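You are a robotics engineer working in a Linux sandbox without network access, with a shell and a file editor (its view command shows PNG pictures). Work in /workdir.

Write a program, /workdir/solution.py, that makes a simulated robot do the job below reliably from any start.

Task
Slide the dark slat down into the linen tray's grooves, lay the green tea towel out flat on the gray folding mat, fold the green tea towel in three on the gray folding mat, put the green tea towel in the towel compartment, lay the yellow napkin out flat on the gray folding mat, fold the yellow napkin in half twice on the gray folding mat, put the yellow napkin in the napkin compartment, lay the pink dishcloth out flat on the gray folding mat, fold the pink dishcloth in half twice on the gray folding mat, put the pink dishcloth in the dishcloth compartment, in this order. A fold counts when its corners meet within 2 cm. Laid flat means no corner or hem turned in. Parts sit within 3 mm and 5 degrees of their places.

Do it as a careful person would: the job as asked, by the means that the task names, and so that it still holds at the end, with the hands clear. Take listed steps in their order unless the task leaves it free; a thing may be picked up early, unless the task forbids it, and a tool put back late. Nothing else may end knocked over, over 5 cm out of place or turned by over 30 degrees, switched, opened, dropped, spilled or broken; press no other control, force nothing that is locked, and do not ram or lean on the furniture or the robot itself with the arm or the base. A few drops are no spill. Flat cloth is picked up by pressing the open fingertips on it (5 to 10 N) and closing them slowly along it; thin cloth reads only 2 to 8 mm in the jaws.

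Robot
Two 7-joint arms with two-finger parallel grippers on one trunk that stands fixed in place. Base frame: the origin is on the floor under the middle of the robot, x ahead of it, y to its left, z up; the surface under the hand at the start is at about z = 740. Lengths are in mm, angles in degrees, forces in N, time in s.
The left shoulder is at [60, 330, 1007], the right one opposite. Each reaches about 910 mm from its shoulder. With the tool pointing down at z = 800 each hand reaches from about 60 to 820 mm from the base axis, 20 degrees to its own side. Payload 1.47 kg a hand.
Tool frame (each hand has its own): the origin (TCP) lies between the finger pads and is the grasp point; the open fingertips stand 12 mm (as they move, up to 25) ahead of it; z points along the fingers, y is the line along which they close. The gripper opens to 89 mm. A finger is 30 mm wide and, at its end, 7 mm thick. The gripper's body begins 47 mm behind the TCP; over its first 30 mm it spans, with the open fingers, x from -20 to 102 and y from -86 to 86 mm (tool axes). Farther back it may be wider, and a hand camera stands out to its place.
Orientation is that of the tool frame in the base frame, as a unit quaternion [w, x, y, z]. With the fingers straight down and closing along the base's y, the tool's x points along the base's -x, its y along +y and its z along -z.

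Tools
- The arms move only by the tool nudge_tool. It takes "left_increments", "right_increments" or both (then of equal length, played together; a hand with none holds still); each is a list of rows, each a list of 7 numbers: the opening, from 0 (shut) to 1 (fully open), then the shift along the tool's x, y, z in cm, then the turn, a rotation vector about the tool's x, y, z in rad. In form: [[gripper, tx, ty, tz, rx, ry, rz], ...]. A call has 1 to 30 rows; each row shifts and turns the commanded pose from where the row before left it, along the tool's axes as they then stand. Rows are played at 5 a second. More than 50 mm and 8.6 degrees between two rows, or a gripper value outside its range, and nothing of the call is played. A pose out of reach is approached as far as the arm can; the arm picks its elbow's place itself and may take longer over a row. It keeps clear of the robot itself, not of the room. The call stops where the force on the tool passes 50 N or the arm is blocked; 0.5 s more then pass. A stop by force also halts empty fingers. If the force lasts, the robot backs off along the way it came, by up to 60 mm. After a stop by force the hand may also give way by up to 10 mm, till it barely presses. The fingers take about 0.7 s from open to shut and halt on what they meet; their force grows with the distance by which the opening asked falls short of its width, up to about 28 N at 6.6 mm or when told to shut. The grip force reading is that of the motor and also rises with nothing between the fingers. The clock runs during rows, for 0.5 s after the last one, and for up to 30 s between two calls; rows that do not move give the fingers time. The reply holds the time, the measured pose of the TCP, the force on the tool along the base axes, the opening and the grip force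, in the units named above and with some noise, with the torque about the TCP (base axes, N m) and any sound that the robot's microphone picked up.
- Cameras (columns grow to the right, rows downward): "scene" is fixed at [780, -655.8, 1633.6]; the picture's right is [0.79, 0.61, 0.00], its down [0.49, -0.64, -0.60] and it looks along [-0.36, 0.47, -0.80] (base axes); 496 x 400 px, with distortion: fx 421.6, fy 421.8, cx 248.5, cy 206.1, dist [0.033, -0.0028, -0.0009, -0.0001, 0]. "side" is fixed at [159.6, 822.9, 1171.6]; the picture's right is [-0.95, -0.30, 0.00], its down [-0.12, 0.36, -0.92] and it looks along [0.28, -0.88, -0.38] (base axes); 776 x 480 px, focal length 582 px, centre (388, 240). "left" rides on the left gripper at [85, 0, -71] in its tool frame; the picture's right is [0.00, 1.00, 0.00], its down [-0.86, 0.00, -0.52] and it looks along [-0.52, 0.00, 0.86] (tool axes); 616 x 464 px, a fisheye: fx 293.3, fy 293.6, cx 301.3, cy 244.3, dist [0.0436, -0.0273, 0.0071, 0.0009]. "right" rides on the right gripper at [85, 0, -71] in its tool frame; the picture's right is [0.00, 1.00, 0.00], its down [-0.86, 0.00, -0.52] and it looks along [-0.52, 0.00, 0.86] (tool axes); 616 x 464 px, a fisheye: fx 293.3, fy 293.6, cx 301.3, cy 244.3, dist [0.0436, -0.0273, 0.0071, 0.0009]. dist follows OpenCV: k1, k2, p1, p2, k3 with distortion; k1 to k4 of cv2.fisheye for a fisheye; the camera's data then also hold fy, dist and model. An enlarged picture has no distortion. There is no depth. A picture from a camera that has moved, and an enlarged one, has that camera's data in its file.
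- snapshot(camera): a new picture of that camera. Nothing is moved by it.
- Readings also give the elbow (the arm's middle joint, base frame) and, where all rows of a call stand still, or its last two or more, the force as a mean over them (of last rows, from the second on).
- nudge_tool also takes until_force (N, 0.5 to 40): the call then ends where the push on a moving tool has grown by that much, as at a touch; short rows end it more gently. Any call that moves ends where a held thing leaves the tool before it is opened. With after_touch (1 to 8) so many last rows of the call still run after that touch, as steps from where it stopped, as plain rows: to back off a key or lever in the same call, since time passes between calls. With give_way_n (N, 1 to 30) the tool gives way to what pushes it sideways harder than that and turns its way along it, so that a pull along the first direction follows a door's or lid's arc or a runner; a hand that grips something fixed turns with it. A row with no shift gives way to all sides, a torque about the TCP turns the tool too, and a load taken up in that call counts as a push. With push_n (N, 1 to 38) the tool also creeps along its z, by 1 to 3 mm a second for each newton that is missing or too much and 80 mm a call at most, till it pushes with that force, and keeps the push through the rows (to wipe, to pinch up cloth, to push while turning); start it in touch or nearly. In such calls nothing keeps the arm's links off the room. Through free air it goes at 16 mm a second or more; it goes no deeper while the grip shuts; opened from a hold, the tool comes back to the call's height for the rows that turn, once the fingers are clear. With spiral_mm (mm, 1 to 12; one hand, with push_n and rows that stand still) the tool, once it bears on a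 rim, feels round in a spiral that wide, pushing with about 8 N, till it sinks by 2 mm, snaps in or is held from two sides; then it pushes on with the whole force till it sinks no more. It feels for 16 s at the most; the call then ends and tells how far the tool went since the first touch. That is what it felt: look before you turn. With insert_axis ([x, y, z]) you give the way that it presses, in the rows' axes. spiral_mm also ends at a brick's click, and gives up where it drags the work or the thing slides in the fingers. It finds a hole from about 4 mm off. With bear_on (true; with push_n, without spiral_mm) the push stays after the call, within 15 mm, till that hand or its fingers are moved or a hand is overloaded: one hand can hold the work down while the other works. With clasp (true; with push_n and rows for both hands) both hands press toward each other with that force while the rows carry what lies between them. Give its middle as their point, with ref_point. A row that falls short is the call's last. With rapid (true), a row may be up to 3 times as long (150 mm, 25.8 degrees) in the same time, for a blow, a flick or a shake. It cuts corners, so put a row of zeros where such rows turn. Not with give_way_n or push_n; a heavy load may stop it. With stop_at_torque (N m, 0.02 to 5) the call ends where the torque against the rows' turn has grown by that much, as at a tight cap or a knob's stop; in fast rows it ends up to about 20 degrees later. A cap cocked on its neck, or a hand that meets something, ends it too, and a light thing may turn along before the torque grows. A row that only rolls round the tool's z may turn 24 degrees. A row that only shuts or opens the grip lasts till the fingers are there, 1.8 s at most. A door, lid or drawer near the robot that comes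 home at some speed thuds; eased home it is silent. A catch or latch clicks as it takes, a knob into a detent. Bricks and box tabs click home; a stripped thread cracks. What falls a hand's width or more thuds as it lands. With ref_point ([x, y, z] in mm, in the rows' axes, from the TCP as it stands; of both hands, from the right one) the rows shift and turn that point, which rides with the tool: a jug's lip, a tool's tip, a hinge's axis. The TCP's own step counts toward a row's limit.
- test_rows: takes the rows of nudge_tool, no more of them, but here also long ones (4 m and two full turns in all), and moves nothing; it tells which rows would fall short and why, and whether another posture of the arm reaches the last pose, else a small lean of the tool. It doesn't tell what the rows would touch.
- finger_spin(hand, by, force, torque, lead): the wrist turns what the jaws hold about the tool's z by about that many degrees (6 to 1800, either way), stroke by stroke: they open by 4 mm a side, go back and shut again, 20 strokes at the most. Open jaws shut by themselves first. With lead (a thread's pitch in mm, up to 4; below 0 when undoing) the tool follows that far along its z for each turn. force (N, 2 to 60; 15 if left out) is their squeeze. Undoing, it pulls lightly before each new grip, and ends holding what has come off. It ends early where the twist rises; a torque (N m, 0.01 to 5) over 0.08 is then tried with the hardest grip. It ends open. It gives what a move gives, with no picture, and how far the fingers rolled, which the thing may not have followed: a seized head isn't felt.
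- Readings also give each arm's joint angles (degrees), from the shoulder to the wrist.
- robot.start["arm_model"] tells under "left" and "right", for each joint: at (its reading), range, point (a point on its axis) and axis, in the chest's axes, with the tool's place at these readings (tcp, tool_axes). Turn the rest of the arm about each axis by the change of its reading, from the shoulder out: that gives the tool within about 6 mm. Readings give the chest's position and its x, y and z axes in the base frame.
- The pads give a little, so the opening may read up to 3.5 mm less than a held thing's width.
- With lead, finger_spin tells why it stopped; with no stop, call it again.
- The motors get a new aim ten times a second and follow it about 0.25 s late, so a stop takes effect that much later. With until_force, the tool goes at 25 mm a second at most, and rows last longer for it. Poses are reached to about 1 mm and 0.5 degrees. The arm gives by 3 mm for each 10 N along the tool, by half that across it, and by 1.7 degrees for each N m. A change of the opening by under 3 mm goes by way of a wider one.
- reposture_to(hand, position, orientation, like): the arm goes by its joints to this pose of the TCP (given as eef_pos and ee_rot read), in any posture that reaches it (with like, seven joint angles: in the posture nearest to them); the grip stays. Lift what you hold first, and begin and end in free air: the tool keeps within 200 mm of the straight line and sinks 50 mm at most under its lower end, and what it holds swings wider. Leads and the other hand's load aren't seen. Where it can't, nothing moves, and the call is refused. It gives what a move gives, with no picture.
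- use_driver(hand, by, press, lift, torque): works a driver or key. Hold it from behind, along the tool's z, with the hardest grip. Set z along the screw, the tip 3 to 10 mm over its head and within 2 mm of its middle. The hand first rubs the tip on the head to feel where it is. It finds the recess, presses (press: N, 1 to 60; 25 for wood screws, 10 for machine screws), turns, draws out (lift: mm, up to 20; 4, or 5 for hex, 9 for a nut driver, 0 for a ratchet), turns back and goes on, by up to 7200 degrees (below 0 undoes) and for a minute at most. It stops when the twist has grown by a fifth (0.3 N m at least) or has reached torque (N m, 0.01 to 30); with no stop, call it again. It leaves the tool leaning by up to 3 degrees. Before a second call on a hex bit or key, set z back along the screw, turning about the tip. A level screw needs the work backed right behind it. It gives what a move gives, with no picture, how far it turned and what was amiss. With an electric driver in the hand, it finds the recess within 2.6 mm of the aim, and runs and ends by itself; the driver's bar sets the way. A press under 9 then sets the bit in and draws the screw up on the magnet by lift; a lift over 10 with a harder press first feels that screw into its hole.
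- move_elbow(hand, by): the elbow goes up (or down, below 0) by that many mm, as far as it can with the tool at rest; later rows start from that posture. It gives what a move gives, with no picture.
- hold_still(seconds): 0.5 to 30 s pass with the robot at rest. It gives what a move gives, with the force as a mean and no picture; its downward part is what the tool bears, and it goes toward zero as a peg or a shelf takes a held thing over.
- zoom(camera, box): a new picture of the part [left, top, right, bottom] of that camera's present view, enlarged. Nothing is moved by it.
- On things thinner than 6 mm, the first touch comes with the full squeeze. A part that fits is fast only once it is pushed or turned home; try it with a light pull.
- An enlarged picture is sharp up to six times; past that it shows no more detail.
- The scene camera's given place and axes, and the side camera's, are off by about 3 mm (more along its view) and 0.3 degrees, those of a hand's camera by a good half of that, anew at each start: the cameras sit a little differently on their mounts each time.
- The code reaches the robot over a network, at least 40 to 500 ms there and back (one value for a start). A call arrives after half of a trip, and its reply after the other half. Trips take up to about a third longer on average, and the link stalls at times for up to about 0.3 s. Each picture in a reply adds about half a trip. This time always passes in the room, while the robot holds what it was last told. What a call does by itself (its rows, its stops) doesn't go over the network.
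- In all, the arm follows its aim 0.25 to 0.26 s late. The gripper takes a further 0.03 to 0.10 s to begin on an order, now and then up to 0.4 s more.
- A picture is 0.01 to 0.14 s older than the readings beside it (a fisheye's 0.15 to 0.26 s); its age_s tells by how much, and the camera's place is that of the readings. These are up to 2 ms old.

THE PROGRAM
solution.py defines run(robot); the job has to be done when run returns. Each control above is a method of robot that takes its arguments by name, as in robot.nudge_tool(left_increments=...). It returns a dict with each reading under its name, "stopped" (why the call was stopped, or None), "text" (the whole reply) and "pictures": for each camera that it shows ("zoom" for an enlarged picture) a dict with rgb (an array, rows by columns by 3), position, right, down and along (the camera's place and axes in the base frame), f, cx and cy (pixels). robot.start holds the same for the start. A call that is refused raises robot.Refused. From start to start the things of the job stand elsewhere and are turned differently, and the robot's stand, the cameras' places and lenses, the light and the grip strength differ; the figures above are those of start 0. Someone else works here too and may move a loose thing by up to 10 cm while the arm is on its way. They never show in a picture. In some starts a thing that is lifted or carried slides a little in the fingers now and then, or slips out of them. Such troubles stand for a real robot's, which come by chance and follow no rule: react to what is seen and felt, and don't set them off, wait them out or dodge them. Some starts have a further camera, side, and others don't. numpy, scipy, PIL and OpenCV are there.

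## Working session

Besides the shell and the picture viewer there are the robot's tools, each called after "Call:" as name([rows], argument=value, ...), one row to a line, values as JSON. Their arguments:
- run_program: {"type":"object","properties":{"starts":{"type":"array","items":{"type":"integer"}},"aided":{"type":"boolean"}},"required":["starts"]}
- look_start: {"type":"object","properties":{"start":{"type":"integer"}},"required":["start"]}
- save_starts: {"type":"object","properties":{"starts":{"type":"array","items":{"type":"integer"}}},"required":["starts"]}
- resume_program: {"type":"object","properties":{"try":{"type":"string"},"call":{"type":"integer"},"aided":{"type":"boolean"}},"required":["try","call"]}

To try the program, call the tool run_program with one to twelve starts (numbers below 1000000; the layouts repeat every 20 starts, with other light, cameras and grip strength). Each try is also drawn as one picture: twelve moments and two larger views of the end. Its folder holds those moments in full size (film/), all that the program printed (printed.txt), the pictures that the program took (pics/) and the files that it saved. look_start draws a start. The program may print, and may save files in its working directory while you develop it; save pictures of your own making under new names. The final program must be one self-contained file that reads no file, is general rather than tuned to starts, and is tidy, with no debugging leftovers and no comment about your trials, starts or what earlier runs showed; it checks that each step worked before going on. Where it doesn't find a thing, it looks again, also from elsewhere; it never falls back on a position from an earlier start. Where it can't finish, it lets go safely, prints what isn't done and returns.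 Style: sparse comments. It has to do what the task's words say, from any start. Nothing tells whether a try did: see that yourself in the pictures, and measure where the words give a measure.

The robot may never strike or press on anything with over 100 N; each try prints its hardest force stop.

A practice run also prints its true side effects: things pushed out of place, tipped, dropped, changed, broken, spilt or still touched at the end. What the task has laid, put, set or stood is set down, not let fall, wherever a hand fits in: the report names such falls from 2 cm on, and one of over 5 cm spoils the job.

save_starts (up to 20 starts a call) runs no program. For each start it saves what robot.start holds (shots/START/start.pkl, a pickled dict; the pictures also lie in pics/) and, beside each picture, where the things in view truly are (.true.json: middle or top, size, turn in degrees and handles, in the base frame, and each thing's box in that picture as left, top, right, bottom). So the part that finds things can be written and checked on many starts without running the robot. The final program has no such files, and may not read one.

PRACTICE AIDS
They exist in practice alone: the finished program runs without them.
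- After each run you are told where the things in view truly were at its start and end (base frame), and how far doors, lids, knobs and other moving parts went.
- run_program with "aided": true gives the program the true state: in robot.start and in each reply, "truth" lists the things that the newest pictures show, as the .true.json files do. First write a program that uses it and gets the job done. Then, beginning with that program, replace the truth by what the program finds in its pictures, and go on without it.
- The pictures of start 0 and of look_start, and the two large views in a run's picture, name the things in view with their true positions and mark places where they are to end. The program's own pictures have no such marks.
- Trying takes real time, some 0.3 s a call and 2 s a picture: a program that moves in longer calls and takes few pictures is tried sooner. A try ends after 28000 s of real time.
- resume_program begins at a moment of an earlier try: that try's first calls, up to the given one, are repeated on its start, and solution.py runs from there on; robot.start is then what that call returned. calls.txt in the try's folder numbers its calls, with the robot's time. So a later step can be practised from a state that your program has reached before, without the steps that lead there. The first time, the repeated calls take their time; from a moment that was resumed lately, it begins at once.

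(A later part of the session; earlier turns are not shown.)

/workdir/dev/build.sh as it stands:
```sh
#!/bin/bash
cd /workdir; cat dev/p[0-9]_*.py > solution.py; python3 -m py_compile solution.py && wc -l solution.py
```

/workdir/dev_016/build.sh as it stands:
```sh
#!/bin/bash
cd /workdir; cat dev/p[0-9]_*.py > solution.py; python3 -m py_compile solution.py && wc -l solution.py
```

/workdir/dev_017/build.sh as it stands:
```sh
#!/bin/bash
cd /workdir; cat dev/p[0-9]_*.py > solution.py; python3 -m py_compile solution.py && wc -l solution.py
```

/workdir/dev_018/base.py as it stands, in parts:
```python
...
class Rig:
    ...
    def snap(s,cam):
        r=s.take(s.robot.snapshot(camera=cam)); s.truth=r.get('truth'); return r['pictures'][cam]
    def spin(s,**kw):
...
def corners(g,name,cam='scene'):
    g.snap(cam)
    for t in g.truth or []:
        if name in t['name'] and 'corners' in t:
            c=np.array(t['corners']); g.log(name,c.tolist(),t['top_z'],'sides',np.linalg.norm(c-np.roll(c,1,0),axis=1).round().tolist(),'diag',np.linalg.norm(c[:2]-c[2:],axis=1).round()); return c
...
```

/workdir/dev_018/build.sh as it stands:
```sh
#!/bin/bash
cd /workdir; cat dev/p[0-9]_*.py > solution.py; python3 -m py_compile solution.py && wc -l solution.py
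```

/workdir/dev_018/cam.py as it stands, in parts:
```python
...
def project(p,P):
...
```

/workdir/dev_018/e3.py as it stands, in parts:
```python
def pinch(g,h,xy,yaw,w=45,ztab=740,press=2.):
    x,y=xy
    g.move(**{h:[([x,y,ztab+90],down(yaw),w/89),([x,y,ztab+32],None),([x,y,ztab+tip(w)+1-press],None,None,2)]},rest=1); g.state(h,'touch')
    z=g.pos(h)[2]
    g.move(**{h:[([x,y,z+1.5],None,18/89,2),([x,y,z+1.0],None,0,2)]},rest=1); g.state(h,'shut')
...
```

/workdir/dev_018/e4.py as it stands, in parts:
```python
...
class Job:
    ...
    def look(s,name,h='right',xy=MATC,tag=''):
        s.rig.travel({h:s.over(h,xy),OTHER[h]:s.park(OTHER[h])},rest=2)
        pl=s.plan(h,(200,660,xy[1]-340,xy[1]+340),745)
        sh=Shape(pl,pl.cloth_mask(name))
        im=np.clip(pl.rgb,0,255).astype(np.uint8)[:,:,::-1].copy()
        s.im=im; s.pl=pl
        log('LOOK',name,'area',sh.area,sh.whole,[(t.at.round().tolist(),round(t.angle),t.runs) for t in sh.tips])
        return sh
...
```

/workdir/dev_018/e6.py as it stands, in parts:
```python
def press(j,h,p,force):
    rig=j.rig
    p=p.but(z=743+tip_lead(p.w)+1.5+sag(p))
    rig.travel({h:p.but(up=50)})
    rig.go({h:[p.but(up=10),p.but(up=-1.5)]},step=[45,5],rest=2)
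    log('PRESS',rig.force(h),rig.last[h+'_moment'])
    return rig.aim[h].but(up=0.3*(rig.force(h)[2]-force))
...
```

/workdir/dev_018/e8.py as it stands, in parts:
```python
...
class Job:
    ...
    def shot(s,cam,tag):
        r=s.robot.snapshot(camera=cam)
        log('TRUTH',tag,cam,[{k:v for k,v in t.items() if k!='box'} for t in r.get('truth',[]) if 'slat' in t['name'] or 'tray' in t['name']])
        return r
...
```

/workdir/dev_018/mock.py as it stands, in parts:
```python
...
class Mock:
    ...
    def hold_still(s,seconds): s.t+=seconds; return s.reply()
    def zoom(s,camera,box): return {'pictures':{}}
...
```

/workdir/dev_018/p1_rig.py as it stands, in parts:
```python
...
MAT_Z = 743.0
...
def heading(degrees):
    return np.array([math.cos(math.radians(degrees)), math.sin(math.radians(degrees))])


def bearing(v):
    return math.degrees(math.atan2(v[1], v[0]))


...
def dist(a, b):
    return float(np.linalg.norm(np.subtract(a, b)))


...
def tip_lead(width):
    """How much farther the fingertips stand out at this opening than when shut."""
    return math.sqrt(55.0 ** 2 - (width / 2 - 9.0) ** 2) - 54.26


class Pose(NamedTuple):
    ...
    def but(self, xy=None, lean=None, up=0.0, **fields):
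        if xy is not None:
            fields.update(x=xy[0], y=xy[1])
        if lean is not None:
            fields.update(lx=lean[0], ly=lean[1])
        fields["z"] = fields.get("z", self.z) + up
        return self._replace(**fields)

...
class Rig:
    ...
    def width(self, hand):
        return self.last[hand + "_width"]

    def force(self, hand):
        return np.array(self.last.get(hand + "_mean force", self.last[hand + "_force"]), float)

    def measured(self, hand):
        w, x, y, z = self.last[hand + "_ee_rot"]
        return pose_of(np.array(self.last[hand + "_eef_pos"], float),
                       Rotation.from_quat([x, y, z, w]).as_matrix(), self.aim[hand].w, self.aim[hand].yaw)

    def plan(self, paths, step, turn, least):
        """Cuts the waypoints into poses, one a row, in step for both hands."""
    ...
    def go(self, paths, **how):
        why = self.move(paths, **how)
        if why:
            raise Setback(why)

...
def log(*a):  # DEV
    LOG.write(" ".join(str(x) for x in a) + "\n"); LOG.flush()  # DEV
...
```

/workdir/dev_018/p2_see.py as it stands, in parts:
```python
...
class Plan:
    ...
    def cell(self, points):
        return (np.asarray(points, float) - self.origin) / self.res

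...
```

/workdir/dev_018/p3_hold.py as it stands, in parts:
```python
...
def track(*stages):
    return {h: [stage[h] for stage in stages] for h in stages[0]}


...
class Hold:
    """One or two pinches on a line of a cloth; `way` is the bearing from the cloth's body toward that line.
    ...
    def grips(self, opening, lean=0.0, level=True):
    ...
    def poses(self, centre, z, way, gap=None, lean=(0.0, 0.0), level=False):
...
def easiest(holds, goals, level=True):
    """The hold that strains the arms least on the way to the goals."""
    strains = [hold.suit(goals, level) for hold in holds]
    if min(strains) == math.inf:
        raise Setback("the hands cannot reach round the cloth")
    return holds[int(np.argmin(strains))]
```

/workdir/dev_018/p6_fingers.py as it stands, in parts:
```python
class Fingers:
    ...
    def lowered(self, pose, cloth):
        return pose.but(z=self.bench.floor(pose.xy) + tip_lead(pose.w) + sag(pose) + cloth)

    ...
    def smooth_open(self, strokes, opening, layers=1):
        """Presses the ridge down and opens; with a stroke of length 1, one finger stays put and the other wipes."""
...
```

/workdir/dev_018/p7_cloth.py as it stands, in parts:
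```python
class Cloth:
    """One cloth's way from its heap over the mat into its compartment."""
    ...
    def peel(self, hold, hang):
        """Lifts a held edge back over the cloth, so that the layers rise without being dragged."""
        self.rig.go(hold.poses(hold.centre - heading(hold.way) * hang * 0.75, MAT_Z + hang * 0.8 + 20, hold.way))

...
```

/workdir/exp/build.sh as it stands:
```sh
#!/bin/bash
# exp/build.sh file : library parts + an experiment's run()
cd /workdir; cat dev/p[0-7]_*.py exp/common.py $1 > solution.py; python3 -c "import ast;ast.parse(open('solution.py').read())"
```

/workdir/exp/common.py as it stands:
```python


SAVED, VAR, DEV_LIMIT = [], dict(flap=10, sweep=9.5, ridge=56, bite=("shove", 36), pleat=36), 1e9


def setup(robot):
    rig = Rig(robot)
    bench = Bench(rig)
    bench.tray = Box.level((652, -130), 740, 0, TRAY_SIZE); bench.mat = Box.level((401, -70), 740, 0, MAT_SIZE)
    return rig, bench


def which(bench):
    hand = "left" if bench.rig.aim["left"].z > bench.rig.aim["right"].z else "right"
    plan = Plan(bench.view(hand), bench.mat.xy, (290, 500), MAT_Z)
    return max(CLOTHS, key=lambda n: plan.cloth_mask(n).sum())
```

View /workdir/runs/019_start12/top00.jpg

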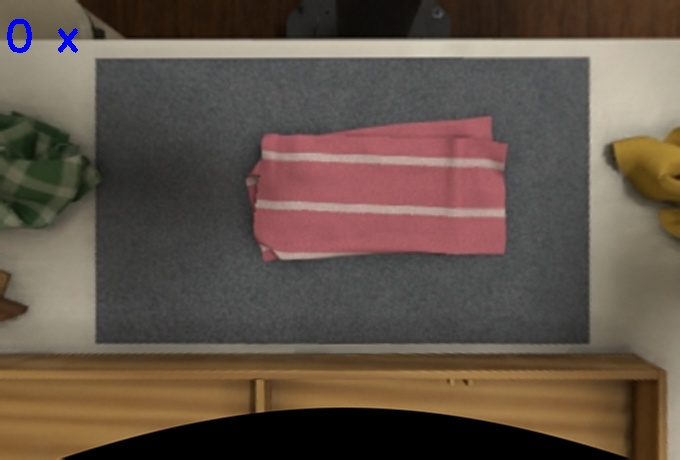

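```bash
cd /workdir; cat >> exp/common.py <<'E'


FILM = []


def peek(rig, hand, text=""):
    z = rig.robot.zoom(camera=hand, box=[191, 200, 411, 365])["pictures"]["zoom"]["rgb"][:, :, ::-1]
    z = cv2.resize(np.clip(z * (170 / np.percentile(z.max(2), 85)), 0, 255).astype(np.uint8), (380, 285), interpolation=cv2.INTER_AREA)
    cv2.putText(z, "%s w%.1f F%.1f" % (text, rig.width(hand), rig.force(hand)[2]), (4, 16), 0, 0.55, (0, 255, 255), 1)
    FILM.append(z); film()


def top(cloth, text=""):
    shape = cloth.look(); plan = cloth.shot[0]; r, c = plan.cell(shape.centre).astype(int)
    z = np.clip(plan.rgb, 0, 255)[:, :, ::-1]; z = np.pad(z, ((200, 200), (200, 200), (0, 0)))[r + 80:r + 320, c + 40:c + 360]
    z = cv2.resize(np.clip(z * (170 / np.percentile(z.max(2), 85)), 0, 255).astype(np.uint8), (380, 285))
    cv2.putText(z, text, (4, 16), 0, 0.55, (0, 255, 255), 1)
    FILM.append(z); film(); print(text, shape.quad.lengths.round(), round(shape.quad.misfit), shape.quad.centre.round())
    return shape


def film():
    ims = FILM + [FILM[0] * 0] * (-len(FILM) % 5)
    cv2.imwrite("strip.png", np.vstack([np.hstack(ims[i:i + 5]) for i in range(0, len(ims), 5)]))


def slow_pinch(cloth, hand, grip, push, layers, force=9, shots=True):
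    f, rig = cloth.fingers, cloth.rig
    p = f.press({hand: f.lowered(grip, (layers + 1) / 2)}, force)[hand]
    steps = max(4, math.ceil(grip.w / 10))
    log("MEAS", np.round(rig.measured(hand), 1))
    for k in range(1, steps + 2):
        shut, last = min(k / steps, 1), k > steps
        q = p.but(xy=p.xy + push * (p.w / 2 * shut + 1.2 * last), w=p.w * (1 - shut), up=tip_lead(p.w * (1 - shut)) - tip_lead(p.w) + 0.8 * last)
        rig.go({hand: q}, rest=2)
        if shots and not last: peek(rig, hand, "k%d" % k)
E
cat > exp/e1.py <<'E'


def run(robot):
    rig, bench = setup(robot)
    cloth = Cloth(bench, "pink"); cloth.place = bench.mat.xy
    shape = cloth.look(); hand = "right"
    for way, bite in ((90, 44), (-90, 44)):
        edge, out, length = shape.edge(way)
        opening = bite + 5
        hold = easiest([Hold({hand: edge - out * (bite - opening / 2)}, bearing(out))], [])
        slow_pinch(cloth, hand, hold.grips(opening, 4.0)[hand], -out, 2)
        p = rig.aim[hand]
        rig.go({hand: p.but(up=30, xy=p.xy - out * 10)}, rest=1); peek(rig, hand, "up")
        rig.go({hand: p.but(up=6)}, rest=1); peek(rig, hand, "down")
        rig.go({hand: p.but(up=4, w=bite + 10, xy=p.xy + out * bite / 2)}, least=3, rest=2); peek(rig, hand, "open")
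        rig.go({hand: rig.aim[hand].but(up=30)}, rest=1); peek(rig, hand, "off")
        shape = top(cloth)
E
exp/build.sh exp/e1.py
```

```text
(no output)
```

Call:
resume_program(try="018_start12", call=52)

```text
start 12: the program ran to its end; ended at 134 s after 49 calls; force stops 0; side effects: none; picture: runs/021_start12/film.png
truly, at the start (base frame, mm): dark slat middle [479.0, -466.0, 773.0], turned -20.0 degrees; green tea towel middle [374.0, -418.0, 758.0]; gray folding mat top [401.0, -70.0, 743.0], turned -90.0 degrees; towel compartment top [652.0, -314.0, 746.0], turned -90.0 degrees; yellow napkin middle [387.0, 293.0, 759.0]; napkin compartment top [652.0, -53.0, 746.0], turned -90.0 degrees; pink dishcloth middle [541.0, 346.0, 756.0]; dishcloth compartment top [652.0, 131.0, 746.0], turned -90.0 degrees; linen tray middle [652.0, -130.0, 761.0], turned -90.0 degrees; slat stand middle [479.0, -466.0, 751.0], turned -20.0 degrees
truly, at the end (base frame, mm): dark slat middle [479.0, -466.0, 773.0], turned -20.0 degrees; green tea towel middle [374.0, -418.0, 758.0]; gray folding mat top [401.0, -70.0, 743.0], turned -90.0 degrees; towel compartment top [652.0, -314.0, 746.0], turned -90.0 degrees; yellow napkin middle [387.0, 293.0, 759.0]; napkin compartment top [652.0, -53.0, 746.0], turned -90.0 degrees; pink dishcloth middle [392.0, -35.0, 748.0]; dishcloth compartment top [652.0, 131.0, 746.0], turned -90.0 degrees
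 [238. 124. 254. 138.] 14 [391. -39.]
 [224. 125. 254. 138.] 9 [390. -33.]
```

```bash
cd /workdir; d=$(ls -d runs/*_start12 | tail -1); cp $d/strip.png /tmp/o.png; cut -c1-130 $d/log.txt | head -40
```

```text
  93.1 n2 r [331, -70, 1040, -180, 12, 0, 89] err [0.6, -0.5, 0.0, 0.2] F [0.2, 0.0, -0.1] w 88.9 q [72, -29, -17, 129, -19, 73, 6
LOOK pink area 33667.0 True [251. 122. 259. 141.] misfit 10.2 [ 8. 10.  9.  5.] [392. -33.] yaw 5
TRAY [ 2.3 -1.9] 0.1 0.99
  95.7 n4 r [386, 77, 835, -175, 0, -4, 49] err [-0.5, -0.7, 2.3, 0.1] F [0.1, 0.1, -0.1] w 48.5 q [70, 20, -20, 110, 5, 54, 44] 
  98.4 n7 r [386, 77, 744, -175, 0, -4, 49] err [-0.0, -0.3, -0.4, 0.3] F [0.2, 0.0, 0.0] w 48.5 q [70, 30, -18, 113, 10, 42, 41] 
  99.6 n3 r [386, 77, 742, -175, 0, -4, 49] err [0.1, 0.3, 1.1, 0.2] F [-1.1, -0.7, 2.6] w 48.8 q [70, 30, -18, 113, 10, 42, 41] 
PRESS [('right', np.float64(2.6))]
MEAS [ 3.858e+02  7.720e+01  7.434e+02 -1.752e+02  3.000e-01 -3.900e+00
  4.900e+01]
  100.7 n3 r [386, 72, 742, -175, 0, -4, 39] err [0.5, 3.9, 2.8, 0.4] F [-1.4, 2.3, 3.4] w 39.5 q [69, 30, -18, 114, 10, 41, 40] 
  102.1 n3 r [387, 67, 742, -175, 0, -4, 29] err [0.4, 3.0, 2.6, 0.4] F [-1.5, 2.3, 4.3] w 30.7 q [69, 29, -18, 115, 10, 41, 40] 
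  103.4 n3 r [387, 62, 743, -175, 0, -4, 20] err [0.9, 1.5, 2.3, 0.4] F [-0.6, 1.9, 5.4] w 17.6 q [69, 28, -19, 115, 10, 41, 40] 
  104.7 n3 r [387, 57, 742, -175, 0, -4, 10] err [0.9, 2.3, 2.8, 0.4] F [-0.1, 2.5, 5.2] w 9.8 q [69, 28, -19, 116, 10, 40, 40] 
  106.1 n3 r [388, 52, 742, -175, 0, -4, 0] err [1.2, 2.3, 3.2, 0.0] F [-0.2, 2.2, 4.8] w 3.6 q [69, 28, -19, 117, 9, 40, 40] 
  107.4 n3 r [388, 51, 743, -175, 0, -4, 0] err [1.2, 1.4, 2.5, 0.0] F [0.0, 1.8, 3.7] w 3.6 q [69, 27, -19, 117, 9, 40, 40] 
  108.4 n2 r [389, 41, 773, -175, 0, -4, 0] err [0.8, -1.1, 1.1, -0.1] F [0.5, 0.1, 0.1] w 3.6 q [69, 22, -20, 119, 7, 43, 40] 
  109.5 n2 r [388, 51, 749, -175, 0, -4, 0] err [1.6, 2.2, 2.5, -0.1] F [0.1, 1.0, 5.7] w 3.6 q [68, 26, -19, 117, 9, 40, 40] 
  111.3 n5 r [386, 73, 747, -175, 0, -4, 54] err [-0.2, -0.3, -0.4, -0.1] F [0.3, 0.2, 0.2] w 53.9 q [69, 29, -18, 114, 9, 42, 42]
  112.5 n2 r [386, 73, 777, -175, 0, -4, 54] err [-0.2, 0.8, -0.7, -0.1] F [0.1, -0.2, -0.1] w 53.9 q [71, 26, -20, 113, 9, 46, 42
  114.5 n6 r [331, -70, 1040, -180, 12, 0, 89] err [1.0, -1.4, 2.3, 0.1] F [0.2, 0.2, 0.3] w 88.8 q [74, -30, -19, 129, -20, 74, 6
LOOK pink area 32271.0 True [238. 124. 254. 138.] misfit 13.6 [ 0. 14.  7.  6.] [391. -39.] yaw 5
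TRAY [ 2.2 -3.8] 0.1 0.99
  116.4 n4 r [398, -147, 835, -177, 0, 4, 49] err [-0.9, 1.3, -2.5, -0.1] F [0.8, 0.6, 0.8] w 49.2 q [77, -11, -50, 145, -7, 41, 3
  118.3 n7 r [398, -147, 744, -177, 0, 4, 49] err [-1.2, -0.0, -1.1, 0.0] F [-5.4, -2.2, 9.6] w 50.5 q [78, 11, -48, 147, 28, 26, 
PRESS [('right', np.float64(9.6))]
MEAS [ 3.969e+02 -1.470e+02  7.432e+02 -1.770e+02 -6.000e-01  3.700e+00
  4.900e+01]
  119.5 n3 r [398, -142, 746, -177, 0, 4, 39] err [0.5, -2.9, -1.6, -0.5] F [-2.8, -6.8, 9.7] w 41.6 q [78, 12, -48, 147, 27, 27, 
  120.9 n3 r [398, -137, 746, -177, 0, 4, 29] err [0.8, 0.9, -1.6, -0.2] F [0.1, -2.2, 4.1] w 30.0 q [78, 12, -47, 146, 28, 27, 4]
  122.3 n3 r [397, -132, 747, -177, 0, 4, 20] err [0.7, 1.9, -1.9, -0.1] F [-0.6, -0.3, 3.6] w 17.6 q [78, 12, -46, 146, 28, 26, 4
  123.7 n3 r [397, -127, 746, -177, 0, 4, 10] err [0.6, 0.1, -1.4, -0.1] F [0.2, -2.4, 4.5] w 9.2 q [78, 12, -46, 145, 29, 27, 4] 
  125.1 n3 r [397, -122, 746, -177, 0, 4, 0] err [1.0, -0.1, -0.9, -0.1] F [0.1, -2.3, 4.7] w 3.8 q [78, 13, -46, 145, 29, 27, 5] 
  126.5 n3 r [397, -121, 747, -177, 0, 4, 0] err [0.9, 1.0, -1.6, -0.1] F [-0.0, -2.3, 4.5] w 3.8 q [79, 13, -45, 145, 29, 27, 5] 
  127.5 n2 r [396, -111, 777, -177, 0, 4, 0] err [-0.2, 1.4, -3.2, -0.1] F [0.3, -0.4, 0.0] w 3.2 q [83, 7, -50, 144, 18, 31, 15] 
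  128.7 n2 r [397, -121, 753, -177, 0, 4, 0] err [-0.5, 1.0, -2.0, -0.1] F [0.1, 0.1, 1.1] w 3.2 q [80, 11, -47, 145, 26, 28, 7] 
  130.5 n5 r [398, -143, 751, -177, 0, 4, 54] err [-0.9, 1.3, -3.3, -0.1] F [-0.1, -0.5, 0.1] w 53.8 q [81, 11, -50, 147, 28, 27, 
  131.8 n2 r [398, -143, 781, -177, 0, 4, 54] err [-0.3, 1.5, -2.5, -0.1] F [-0.8, 0.4, -1.1] w 53.8 q [85, 2, -57, 147, 12, 30, 1
  133.9 n6 r [331, -70, 1040, -180, 12, 0, 89] err [1.2, -0.1, -2.3, 0.2] F [-0.7, 0.4, -0.9] w 88.7 q [77, -30, -21, 129, -22, 73
LOOK pink area 31504.0 True [224. 125. 254. 138.] misfit 9.2 [1. 9. 4. 6.] [390. -33.] yaw 5
TRAY [ 1.3 -1.9] 0.2 0.99
```

View /tmp/o.png

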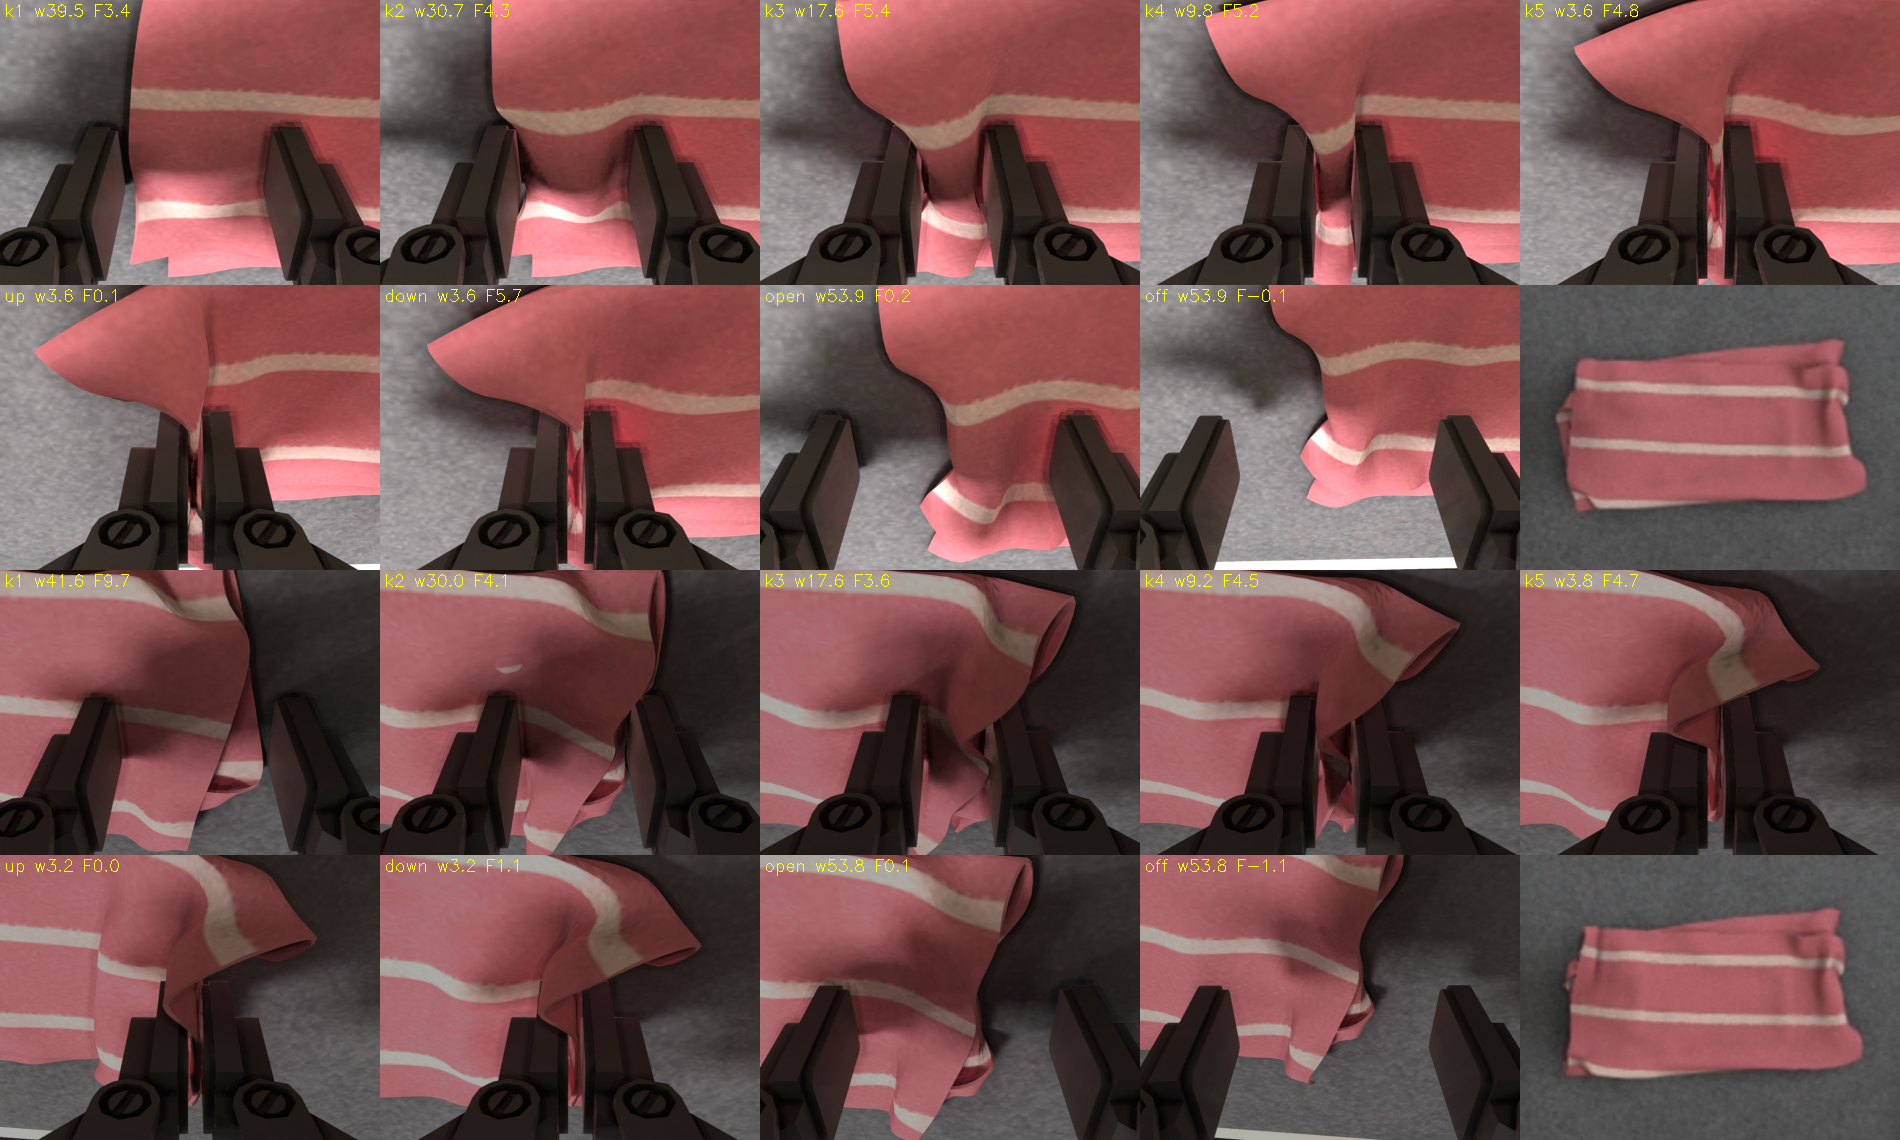

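```bash
cd /workdir; cat > exp/e2.py <<'E'


def run(robot):
    rig, bench = setup(robot)
    cloth = Cloth(bench, "pink"); cloth.place = bench.mat.xy
    shape = cloth.look(); hand = "right"
    for way, bite, mode in ((90, 44, "air"), (-90, 44, "lean")):
        edge, out, length = shape.edge(way)
        opening = bite + 5
        hold = easiest([Hold({hand: edge - out * (bite - opening / 2)}, bearing(out))], [])
        cloth.fingers.pinch(hold.grips(opening, 4.0), 2, {hand: -out})
        p = rig.aim[hand]
        rig.go({hand: p.but(up=30, xy=p.xy - out * 10)}, rest=1); peek(rig, hand, "up")
        if mode == "air":
            rig.go({hand: p.but(up=24, xy=p.xy - out * 6)}, rest=1)
            rig.go({hand: p.but(up=24, w=70, xy=p.xy + out * 25)}, least=2, rest=1); peek(rig, hand, "open")
            rig.robot.hold_still(seconds=2); peek(rig, hand, "wait")
        else:
            rig.go({hand: p.but(up=10, lean=out * 40)}, rest=1); peek(rig, hand, "lean")
            rig.go({hand: p.but(up=10 + 14, lean=out * 40, w=40, xy=p.xy + out * 16)}, least=2, rest=1); peek(rig, hand, "open")
            q = rig.aim[hand]
            rig.go({hand: [q.but(xy=q.xy + out * 30, up=2), q.but(xy=q.xy + out * 50, up=8)]}, step=10, rest=1)
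        rig.go({hand: rig.aim[hand].but(up=30)}, rest=1); peek(rig, hand, "off")
        shape2 = top(cloth)
E
exp/build.sh exp/e2.py
cat > exp/show.sh <<'E'
cd /workdir; d=$(ls -d runs/*_start${1:-12} | tail -1); cp $d/strip.png /tmp/o.png; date; grep -h -E 'STOP|PINCH|SETB|Trace' $d/log.txt | cut -c1-250
E
chmod +x exp/show.sh
```

```text
(no output)
```

Call:
resume_program(try="018_start12", call=52)

```text
start 12: the program ran to its end; ended at 127 s after 31 calls; force stops 0; side effects: none; picture: runs/022_start12/film.png
truly, at the start (base frame, mm): dark slat middle [479.0, -466.0, 773.0], turned -20.0 degrees; green tea towel middle [374.0, -418.0, 758.0]; gray folding mat top [401.0, -70.0, 743.0], turned -90.0 degrees; towel compartment top [652.0, -314.0, 746.0], turned -90.0 degrees; yellow napkin middle [387.0, 293.0, 759.0]; napkin compartment top [652.0, -53.0, 746.0], turned -90.0 degrees; pink dishcloth middle [541.0, 346.0, 756.0]; dishcloth compartment top [652.0, 131.0, 746.0], turned -90.0 degrees; linen tray middle [652.0, -130.0, 761.0], turned -90.0 degrees; slat stand middle [479.0, -466.0, 751.0], turned -20.0 degrees
truly, at the end (base frame, mm): dark slat middle [479.0, -466.0, 773.0], turned -20.0 degrees; green tea towel middle [374.0, -418.0, 758.0]; gray folding mat top [401.0, -70.0, 743.0], turned -90.0 degrees; towel compartment top [652.0, -314.0, 746.0], turned -90.0 degrees; yellow napkin middle [387.0, 293.0, 759.0]; napkin compartment top [652.0, -53.0, 746.0], turned -90.0 degrees; pink dishcloth middle [394.0, -57.0, 747.0]; dishcloth compartment top [652.0, 131.0, 746.0], turned -90.0 degrees
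 [238. 124. 257. 138.] 11 [391. -38.]
 [240. 121. 264. 140.] 12 [392. -55.]
```

```bash
/workdir/exp/show.sh
```

```text
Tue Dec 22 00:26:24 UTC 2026
PINCH [('right', 6.6)]
PINCH [('right', 6.3)]
```

View /tmp/o.png

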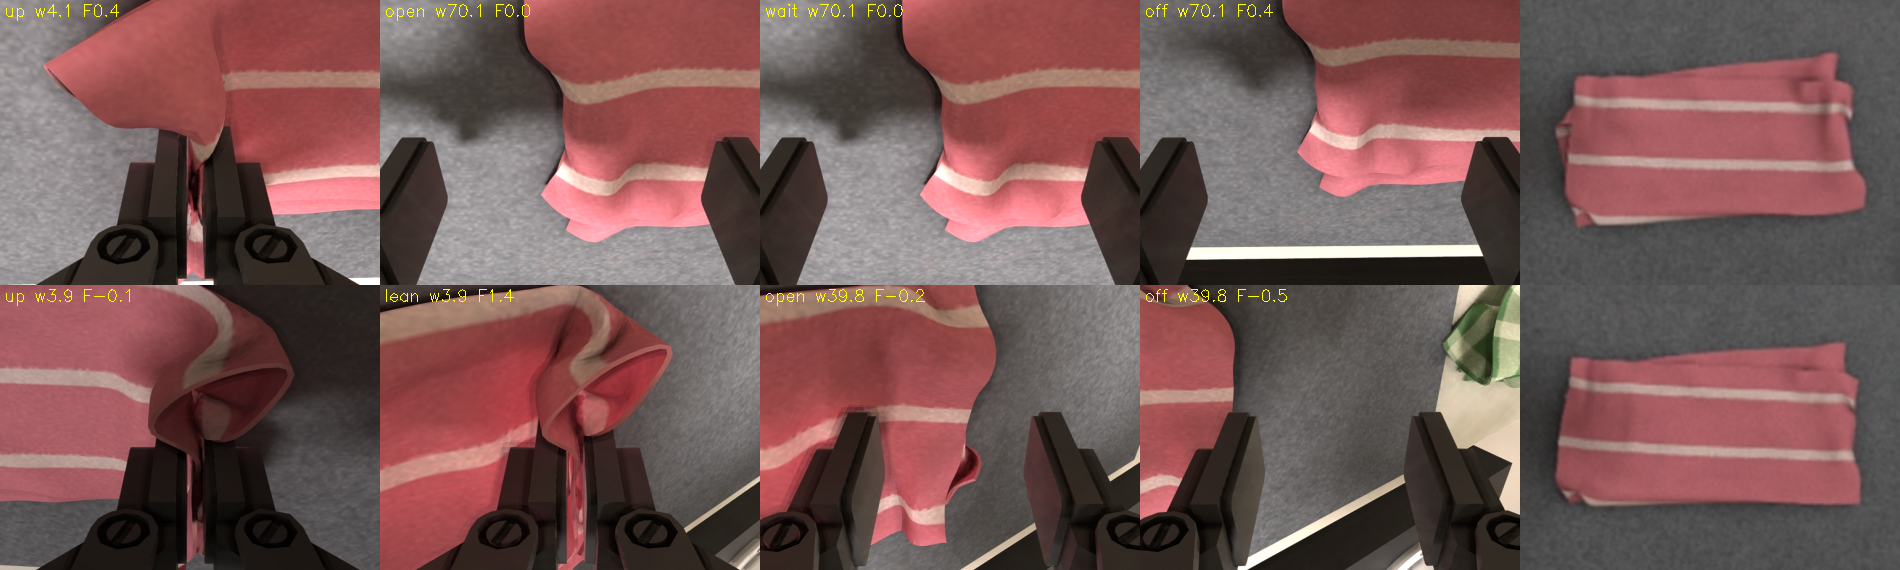

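```bash
cd /workdir; cat >> exp/common.py <<'E'


def quarter(self, shape, way, bite, aside, comp, release, shots=False):
    rig, hand = self.rig, "right"
    edge, out, length = shape.edge(way)
    ahead, hang = heading(way), length - bite
    opening = bite + 5
    hold = easiest([Hold({hand: edge - out * (bite - opening / 2) + [aside, 0]}, bearing(out))], [(self.mat.xy, way)])
    self.fingers.pinch(hold.grips(opening, 4.0), 2, {hand: -out})
    self.peel(hold, hang)
    at = lambda centre, height, **how: hold.poses(centre, MAT_Z + height, way, **how)
    free_end = self.mat.xy + ahead * length / 4
    back, end = free_end - ahead * (hang - 3), free_end - ahead * (bite - comp)
    rig.go(at(free_end + ahead * 60, hang + 20), rest=1)
    rig.go(track(at(free_end - ahead * 35, hang - 35), at(back + ahead * 25, 35), at(back, 22)), step=[35, 40, 20])
    radius = dist(back, end) / 2
    rig.go(track(*[at((back + end) / 2 - ahead * radius * math.cos(t), 22 - 10 * t / math.pi + radius * math.sin(t), lean=ahead * release * max(t / math.pi * 2 - 1, 0))
                        for t in np.linspace(0.4, math.pi, 8)]), rest=1)
    peek(rig, hand, "end")
    p = rig.aim[hand]
    if release:
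        s, c = math.sin(math.radians(release)), math.cos(math.radians(release))
        rig.go({hand: p.but(up=20 * s, w=40, xy=p.xy + ahead * 20 * c)}, least=2, rest=1); peek(rig, hand, "open")
        q = rig.aim[hand]
        rig.go({hand: [q.but(xy=q.xy + ahead * 20), q.but(xy=q.xy + ahead * 45, up=2)]}, step=10, rest=1); peek(rig, hand, "swept")
        rig.go({hand: rig.aim[hand].but(up=60)})
    else:
        self.fingers.smooth_open({hand: ahead}, bite + 4, 3)
    print("free end", free_end.round())


def big(cloth, shape):
    rig = cloth.rig; hand = cloth.shot[1]; u, v = project(cloth.shot[2], [*shape.centre, 745]); r = 150 if cloth.oblong else 95
    z = rig.robot.zoom(camera=hand, box=[int(u - r), int(max(v - r * .75, 0)), int(u + r), int(v + r * .75)])["pictures"]["zoom"]["rgb"][:, :, ::-1]
    FILM.append(cv2.resize(np.clip(z * (170 / np.percentile(z.max(2), 85)), 0, 255).astype(np.uint8), (380, 285), interpolation=cv2.INTER_AREA)); film()
E
cat > exp/e3.py <<'E'


def run(robot):
    rig, bench = setup(robot)
    cloth = Cloth(bench, "pink"); cloth.place = bench.mat.xy
    shape = cloth.look()
    quarter(cloth, shape, 90, 44, 10, 0, 40)
    shape = top(cloth); big(cloth, shape); print(shape.quad.corners.round())
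E
exp/build.sh exp/e3.py
```

```text
(no output)
```

Call:
resume_program(try="018_start12", call=52)

```text
start 12: the program ran to its end; ended at 116 s after 19 calls; force stops 0; side effects: none; picture: runs/023_start12/film.png
truly, at the start (base frame, mm): dark slat middle [479.0, -466.0, 773.0], turned -20.0 degrees; green tea towel middle [374.0, -418.0, 758.0]; gray folding mat top [401.0, -70.0, 743.0], turned -90.0 degrees; towel compartment top [652.0, -314.0, 746.0], turned -90.0 degrees; yellow napkin middle [387.0, 293.0, 759.0]; napkin compartment top [652.0, -53.0, 746.0], turned -90.0 degrees; pink dishcloth middle [541.0, 346.0, 756.0]; dishcloth compartment top [652.0, 131.0, 746.0], turned -90.0 degrees; linen tray middle [652.0, -130.0, 761.0], turned -90.0 degrees; slat stand middle [479.0, -466.0, 751.0], turned -20.0 degrees
truly, at the end (base frame, mm): dark slat middle [479.0, -466.0, 773.0], turned -20.0 degrees; green tea towel middle [374.0, -418.0, 758.0]; gray folding mat top [401.0, -70.0, 743.0], turned -90.0 degrees; towel compartment top [652.0, -314.0, 746.0], turned -90.0 degrees; yellow napkin middle [387.0, 293.0, 759.0]; napkin compartment top [652.0, -53.0, 746.0], turned -90.0 degrees; pink dishcloth middle [395.0, -53.0, 750.0]; dishcloth compartment top [652.0, 131.0, 746.0], turned -90.0 degrees
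free end [401.  -6.]
 [127. 131. 136. 145.] 17 [393. -52.]
[[ 319.    8.]
 [ 330. -118.]
 [ 461. -117.]
 [ 463.   18.]]
```

```bash
cd /workdir; exp/show.sh; cp /tmp/o.png /tmp/a.png; sed -i 's/quarter(cloth, shape, .*/quarter(cloth, shape, 90, 30, 14, 12, 0)/' exp/e3.py; exp/build.sh exp/e3.py
```

```text
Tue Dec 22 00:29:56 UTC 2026
PINCH [('right', 8.1)]
```

Call:
resume_program(try="018_start12", call=52)

```text
start 12: the program ran to its end; ended at 115 s after 16 calls; force stops 0; side effects: none; picture: runs/024_start12/film.png
truly, at the start (base frame, mm): dark slat middle [479.0, -466.0, 773.0], turned -20.0 degrees; green tea towel middle [374.0, -418.0, 758.0]; gray folding mat top [401.0, -70.0, 743.0], turned -90.0 degrees; towel compartment top [652.0, -314.0, 746.0], turned -90.0 degrees; yellow napkin middle [387.0, 293.0, 759.0]; napkin compartment top [652.0, -53.0, 746.0], turned -90.0 degrees; pink dishcloth middle [541.0, 346.0, 756.0]; dishcloth compartment top [652.0, 131.0, 746.0], turned -90.0 degrees; linen tray middle [652.0, -130.0, 761.0], turned -90.0 degrees; slat stand middle [479.0, -466.0, 751.0], turned -20.0 degrees
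truly, at the end (base frame, mm): dark slat middle [479.0, -466.0, 773.0], turned -20.0 degrees; green tea towel middle [374.0, -418.0, 758.0]; gray folding mat top [401.0, -70.0, 743.0], turned -90.0 degrees; towel compartment top [652.0, -314.0, 746.0], turned -90.0 degrees; yellow napkin middle [387.0, 293.0, 759.0]; napkin compartment top [652.0, -53.0, 746.0], turned -90.0 degrees; pink dishcloth middle [412.0, -60.0, 754.0]; dishcloth compartment top [652.0, 131.0, 746.0], turned -90.0 degrees
free end [401.  -6.]
 [121. 155. 125. 171.] 13 [407. -57.]
[[ 322.   -6.]
 [ 330. -127.]
 [ 484. -110.]
 [ 492.   16.]]
```

```bash
cd /workdir; exp/show.sh; python3 -c "
import cv2,numpy as np
cv2.imwrite('/tmp/o.png',np.vstack([cv2.imread('/tmp/a.png'),cv2.imread('/tmp/o.png')]))"
```

```text
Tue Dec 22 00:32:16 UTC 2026
PINCH [('right', 3.0)]
```

View /tmp/o.png

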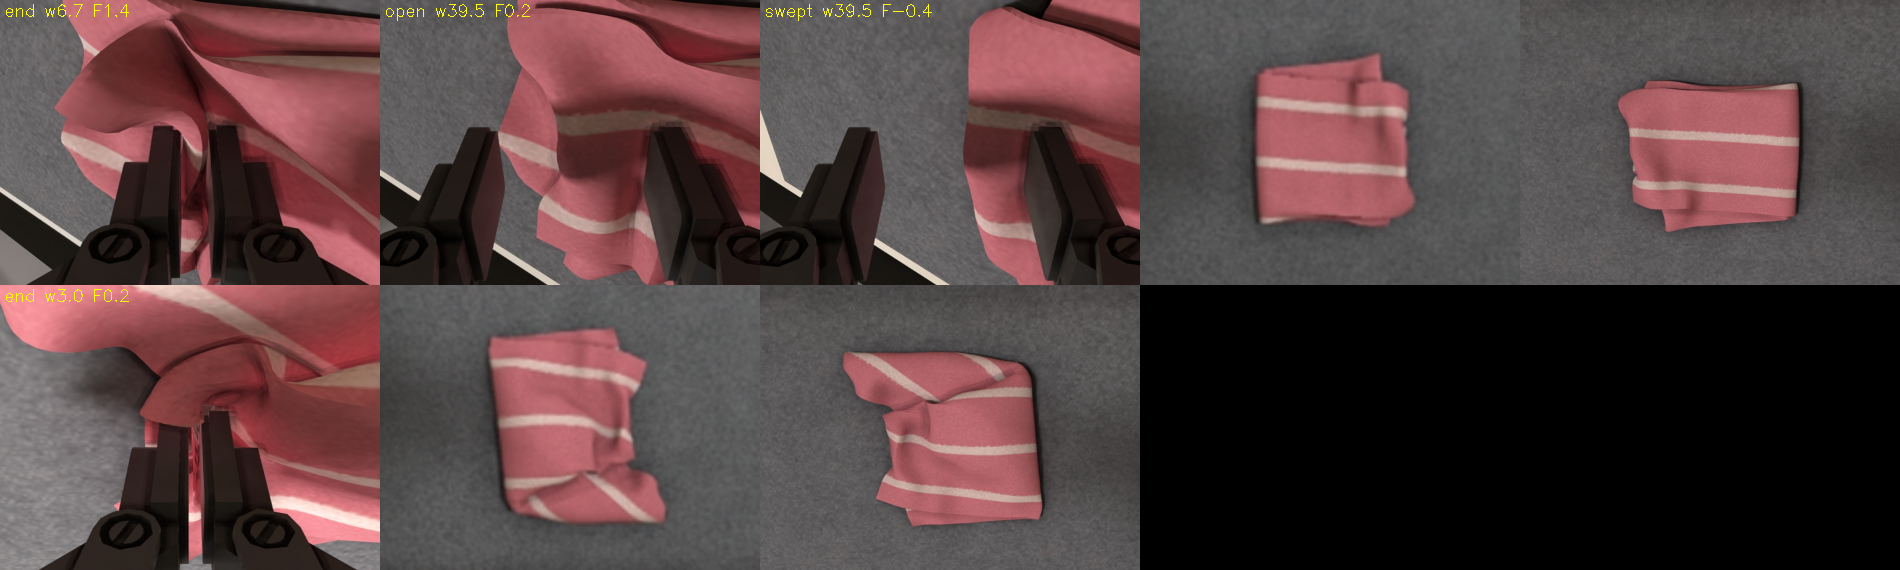

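```bash
cd /workdir; grep -A22 'SAVE 5 stow' runs/018_start15/log.txt | cut -c1-420 | sed 's/err \[[^]]*\] //g' | head -30
```

```text
SAVE 5 stow
  141.5 n6 l [310, 43, 835, 94, 0, 0, 36] F [0.0, 0.1, -0.6] w 35.6 q [40, -7, 9, 144, 2, 43, -38] | r [505, 58, 835, -86, 0, 0, 36] F [-0.5, 0.8, -0.3] w 36.4 q [72, 35, -38, 96, 24, 58, -69] 
  143.6 n7 l [310, 43, 744, 94, 0, 0, 36] F [-1.7, 2.6, 8.0] w 35.9 q [40, 7, 9, 147, -2, 26, -35] | r [505, 58, 744, -86, 0, 0, 36] F [-0.8, -1.5, 4.8] w 36.4 q [70, 43, -35, 98, 31, 49, -72] 
PRESS [('left', np.float64(8.0)), ('right', np.float64(4.8))]
  146.5 n6 l [329, 44, 745, 94, 0, 0, 0] F [-1.8, -1.4, 5.2] w 2.7 q [39, 8, 8, 145, -3, 26, -37] | r [486, 56, 744, -86, 0, 0, 0] F [0.3, 0.3, 3.9] w 3.4 q [81, 46, -46, 101, 41, 51, -78] 
PINCH [('left', 2.7), ('right', 3.4)]
  147.7 n4 l [321, 144, 869, 94, 0, 0, 0] F [0.3, 0.2, -0.1] w 2.7 q [38, 3, 8, 148, 0, 30, -40] | r [480, 156, 869, -86, 0, 0, 0] F [0.2, -0.1, -1.0] w 3.4 q [82, 45, -46, 96, 38, 56, -73] STOP astray // left hand out of reach, approached as far as the arm can: row 1 (row 1: the arm would meet the other arm; short by 11.0 mm and 0.0 degrees) / left joints al
  149.0 n4 l [321, 144, 869, 94, 0, 0, 0] F [-0.0, 0.2, -0.0] w 2.7 q [38, 3, 8, 148, 0, 30, -40] | r [480, 156, 869, -86, 0, 0, 0] F [-0.1, 0.0, -0.2] w 3.4 q [82, 45, -46, 96, 38, 56, -73] STOP astray // 
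SETBACK a hand could not get to its place
  150.6 n4 l [325, 61, 900, 94, 0, 0, 40] F [-0.3, 0.0, -0.4] w 39.6 q [37, -9, 8, 144, 2, 45, -42] | r [481, 82, 900, -86, 0, 0, 40] F [0.3, 0.6, -0.1] w 40.2 q [84, 38, -51, 93, 32, 65, -70] STOP astray // left hand out of reach, approached as far as the arm can: row 3 (row 3: the arm would meet the other arm; short by 11.0 mm and 0.0 degrees) / left joints al
  151.9 n4 l [325, 61, 900, 94, 0, 0, 40] F [-0.0, -0.0, 0.1] w 39.6 q [37, -9, 8, 144, 2, 45, -42] | r [481, 82, 900, -86, 0, 0, 40] F [0.1, 0.4, -0.0] w 40.2 q [84, 38, -51, 93, 32, 65, -70] STOP astray // 
  152.7 n7 r [328, -70, 1040, -180, 12, 0, 89] F [0.2, -0.2, 0.3] w 48.5 q [84, 38, -51, 93, 32, 65, -70] | l [400, 290, 980, 180, 0, 0, 40] F [0.2, -0.4, 0.4] w 39.6 q [37, -9, 8, 144, 2, 45, -42] STOP stopped in row 1 (left hand): the arm was blocked (arm near the other arm); the commanded pose is now the measured one // left hand out of reach, app
SETBACK stopped in row 1 (left hand): the arm was blocked (arm near the other arm); the commanded pose is now the measured one
  153.9 n3 l [326, 60, 900, 94, 0, 0, 40] F [0.1, -0.3, 0.2] w 39.6 q [37, -10, 8, 143, 2, 46, -42] | r [482, 80, 900, -86, 0, 0, 40] F [-0.4, -0.3, 0.5] w 40.5 q [84, 37, -52, 92, 31, 67, -69] STOP astray // left hand out of reach, approached as far as the arm can: row 2 (row 2: the arm would meet the other arm; short by 21.0 mm and 0.0 degrees) / left joints a
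  155.2 n3 l [326, 60, 900, 94, 0, 0, 40] F [0.1, -0.1, -0.1] w 39.6 q [37, -10, 8, 143, 2, 46, -42] | r [482, 80, 900, -86, 0, 0, 40] F [0.2, -0.2, -0.2] w 40.5 q [84, 37, -52, 91, 31, 67, -69] STOP astray // stops so far: 1
  156.1 n7 r [328, -70, 1040, -180, 12, 0, 89] F [0.3, 0.3, -1.1] w 48.6 q [84, 37, -52, 91, 31, 67, -69] | l [400, 290, 980, 180, 0, 0, 40] F [0.3, 0.0, 0.0] w 39.6 q [37, -10, 8, 143, 2, 46, -42] STOP stopped in row 1 (left hand): the arm was blocked (arm near the other arm); the commanded pose is now the measured one // left hand out of reach, app
SETBACK stopped in row 1 (left hand): the arm was blocked (arm near the other arm); the commanded pose is now the measured one
  158.1 n2 l [327, 61, 900, 94, 0, 0, 40] F [0.0, -0.5, -0.3] w 39.6 q [78, -15, -32, 141, -10, 52, -33] | r [482, 80, 900, -86, 0, 0, 40] F [-0.1, -1.1, 0.3] w 40.3 q [84, 35, -52, 90, 29, 69, -68] STOP astray // left hand out of reach, approached as far as the arm can: row 2 (row 2: the arm would meet the other arm; short by 18.0 mm and 0.0 degrees) / left join
  159.4 n2 l [327, 61, 900, 94, 0, 0, 40] F [-0.1, 0.0, -0.0] w 39.6 q [78, -15, -32, 141, -10, 52, -33] | r [482, 80, 900, -86, 0, 0, 40] F [-0.1, -0.0, -0.2] w 40.3 q [84, 35, -52, 90, 29, 70, -68] STOP astray // stops so far: 2
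  160.2 n7 r [328, -70, 1040, -180, 12, 0, 89] F [0.7, -0.4, -0.2] w 48.3 q [84, 35, -52, 90, 29, 70, -68] | l [400, 290, 980, 180, 0, 0, 40] F [0.3, -0.9, -0.9] w 39.6 q [78, -15, -32, 141, -10, 52, -33] STOP stopped in row 1 (left hand): the arm was blocked (arm near the other arm); the commanded pose is now the measured one // left hand out of reac
SETBACK stopped in row 1 (left hand): the arm was blocked (arm near the other arm); the commanded pose is now the measured one
  161.7 n2 l [327, 62, 900, 94, 0, 0, 40] F [0.2, 0.4, 0.6] w 39.6 q [78, -17, -31, 139, -10, 56, -32] | r [482, 80, 900, -86, 0, 0, 40] F [0.1, 0.2, 0.9] w 40.4 q [89, 41, -62, 89, 37, 73, -72] 
  162.5 n7 r [328, -70, 1040, -180, 12, 0, 89] F [0.1, 0.2, -0.1] w 48.5 q [89, 41, -62, 89, 37, 73, -72] | l [400, 290, 980, 180, 0, 0, 40] F [0.7, -0.2, 1.0] w 39.6 q [78, -17, -31, 139, -10, 56, -32] STOP stopped in row 1 (left hand): the arm was blocked (arm near the other arm); the commanded pose is now the measured one // left hand out of reach,
```

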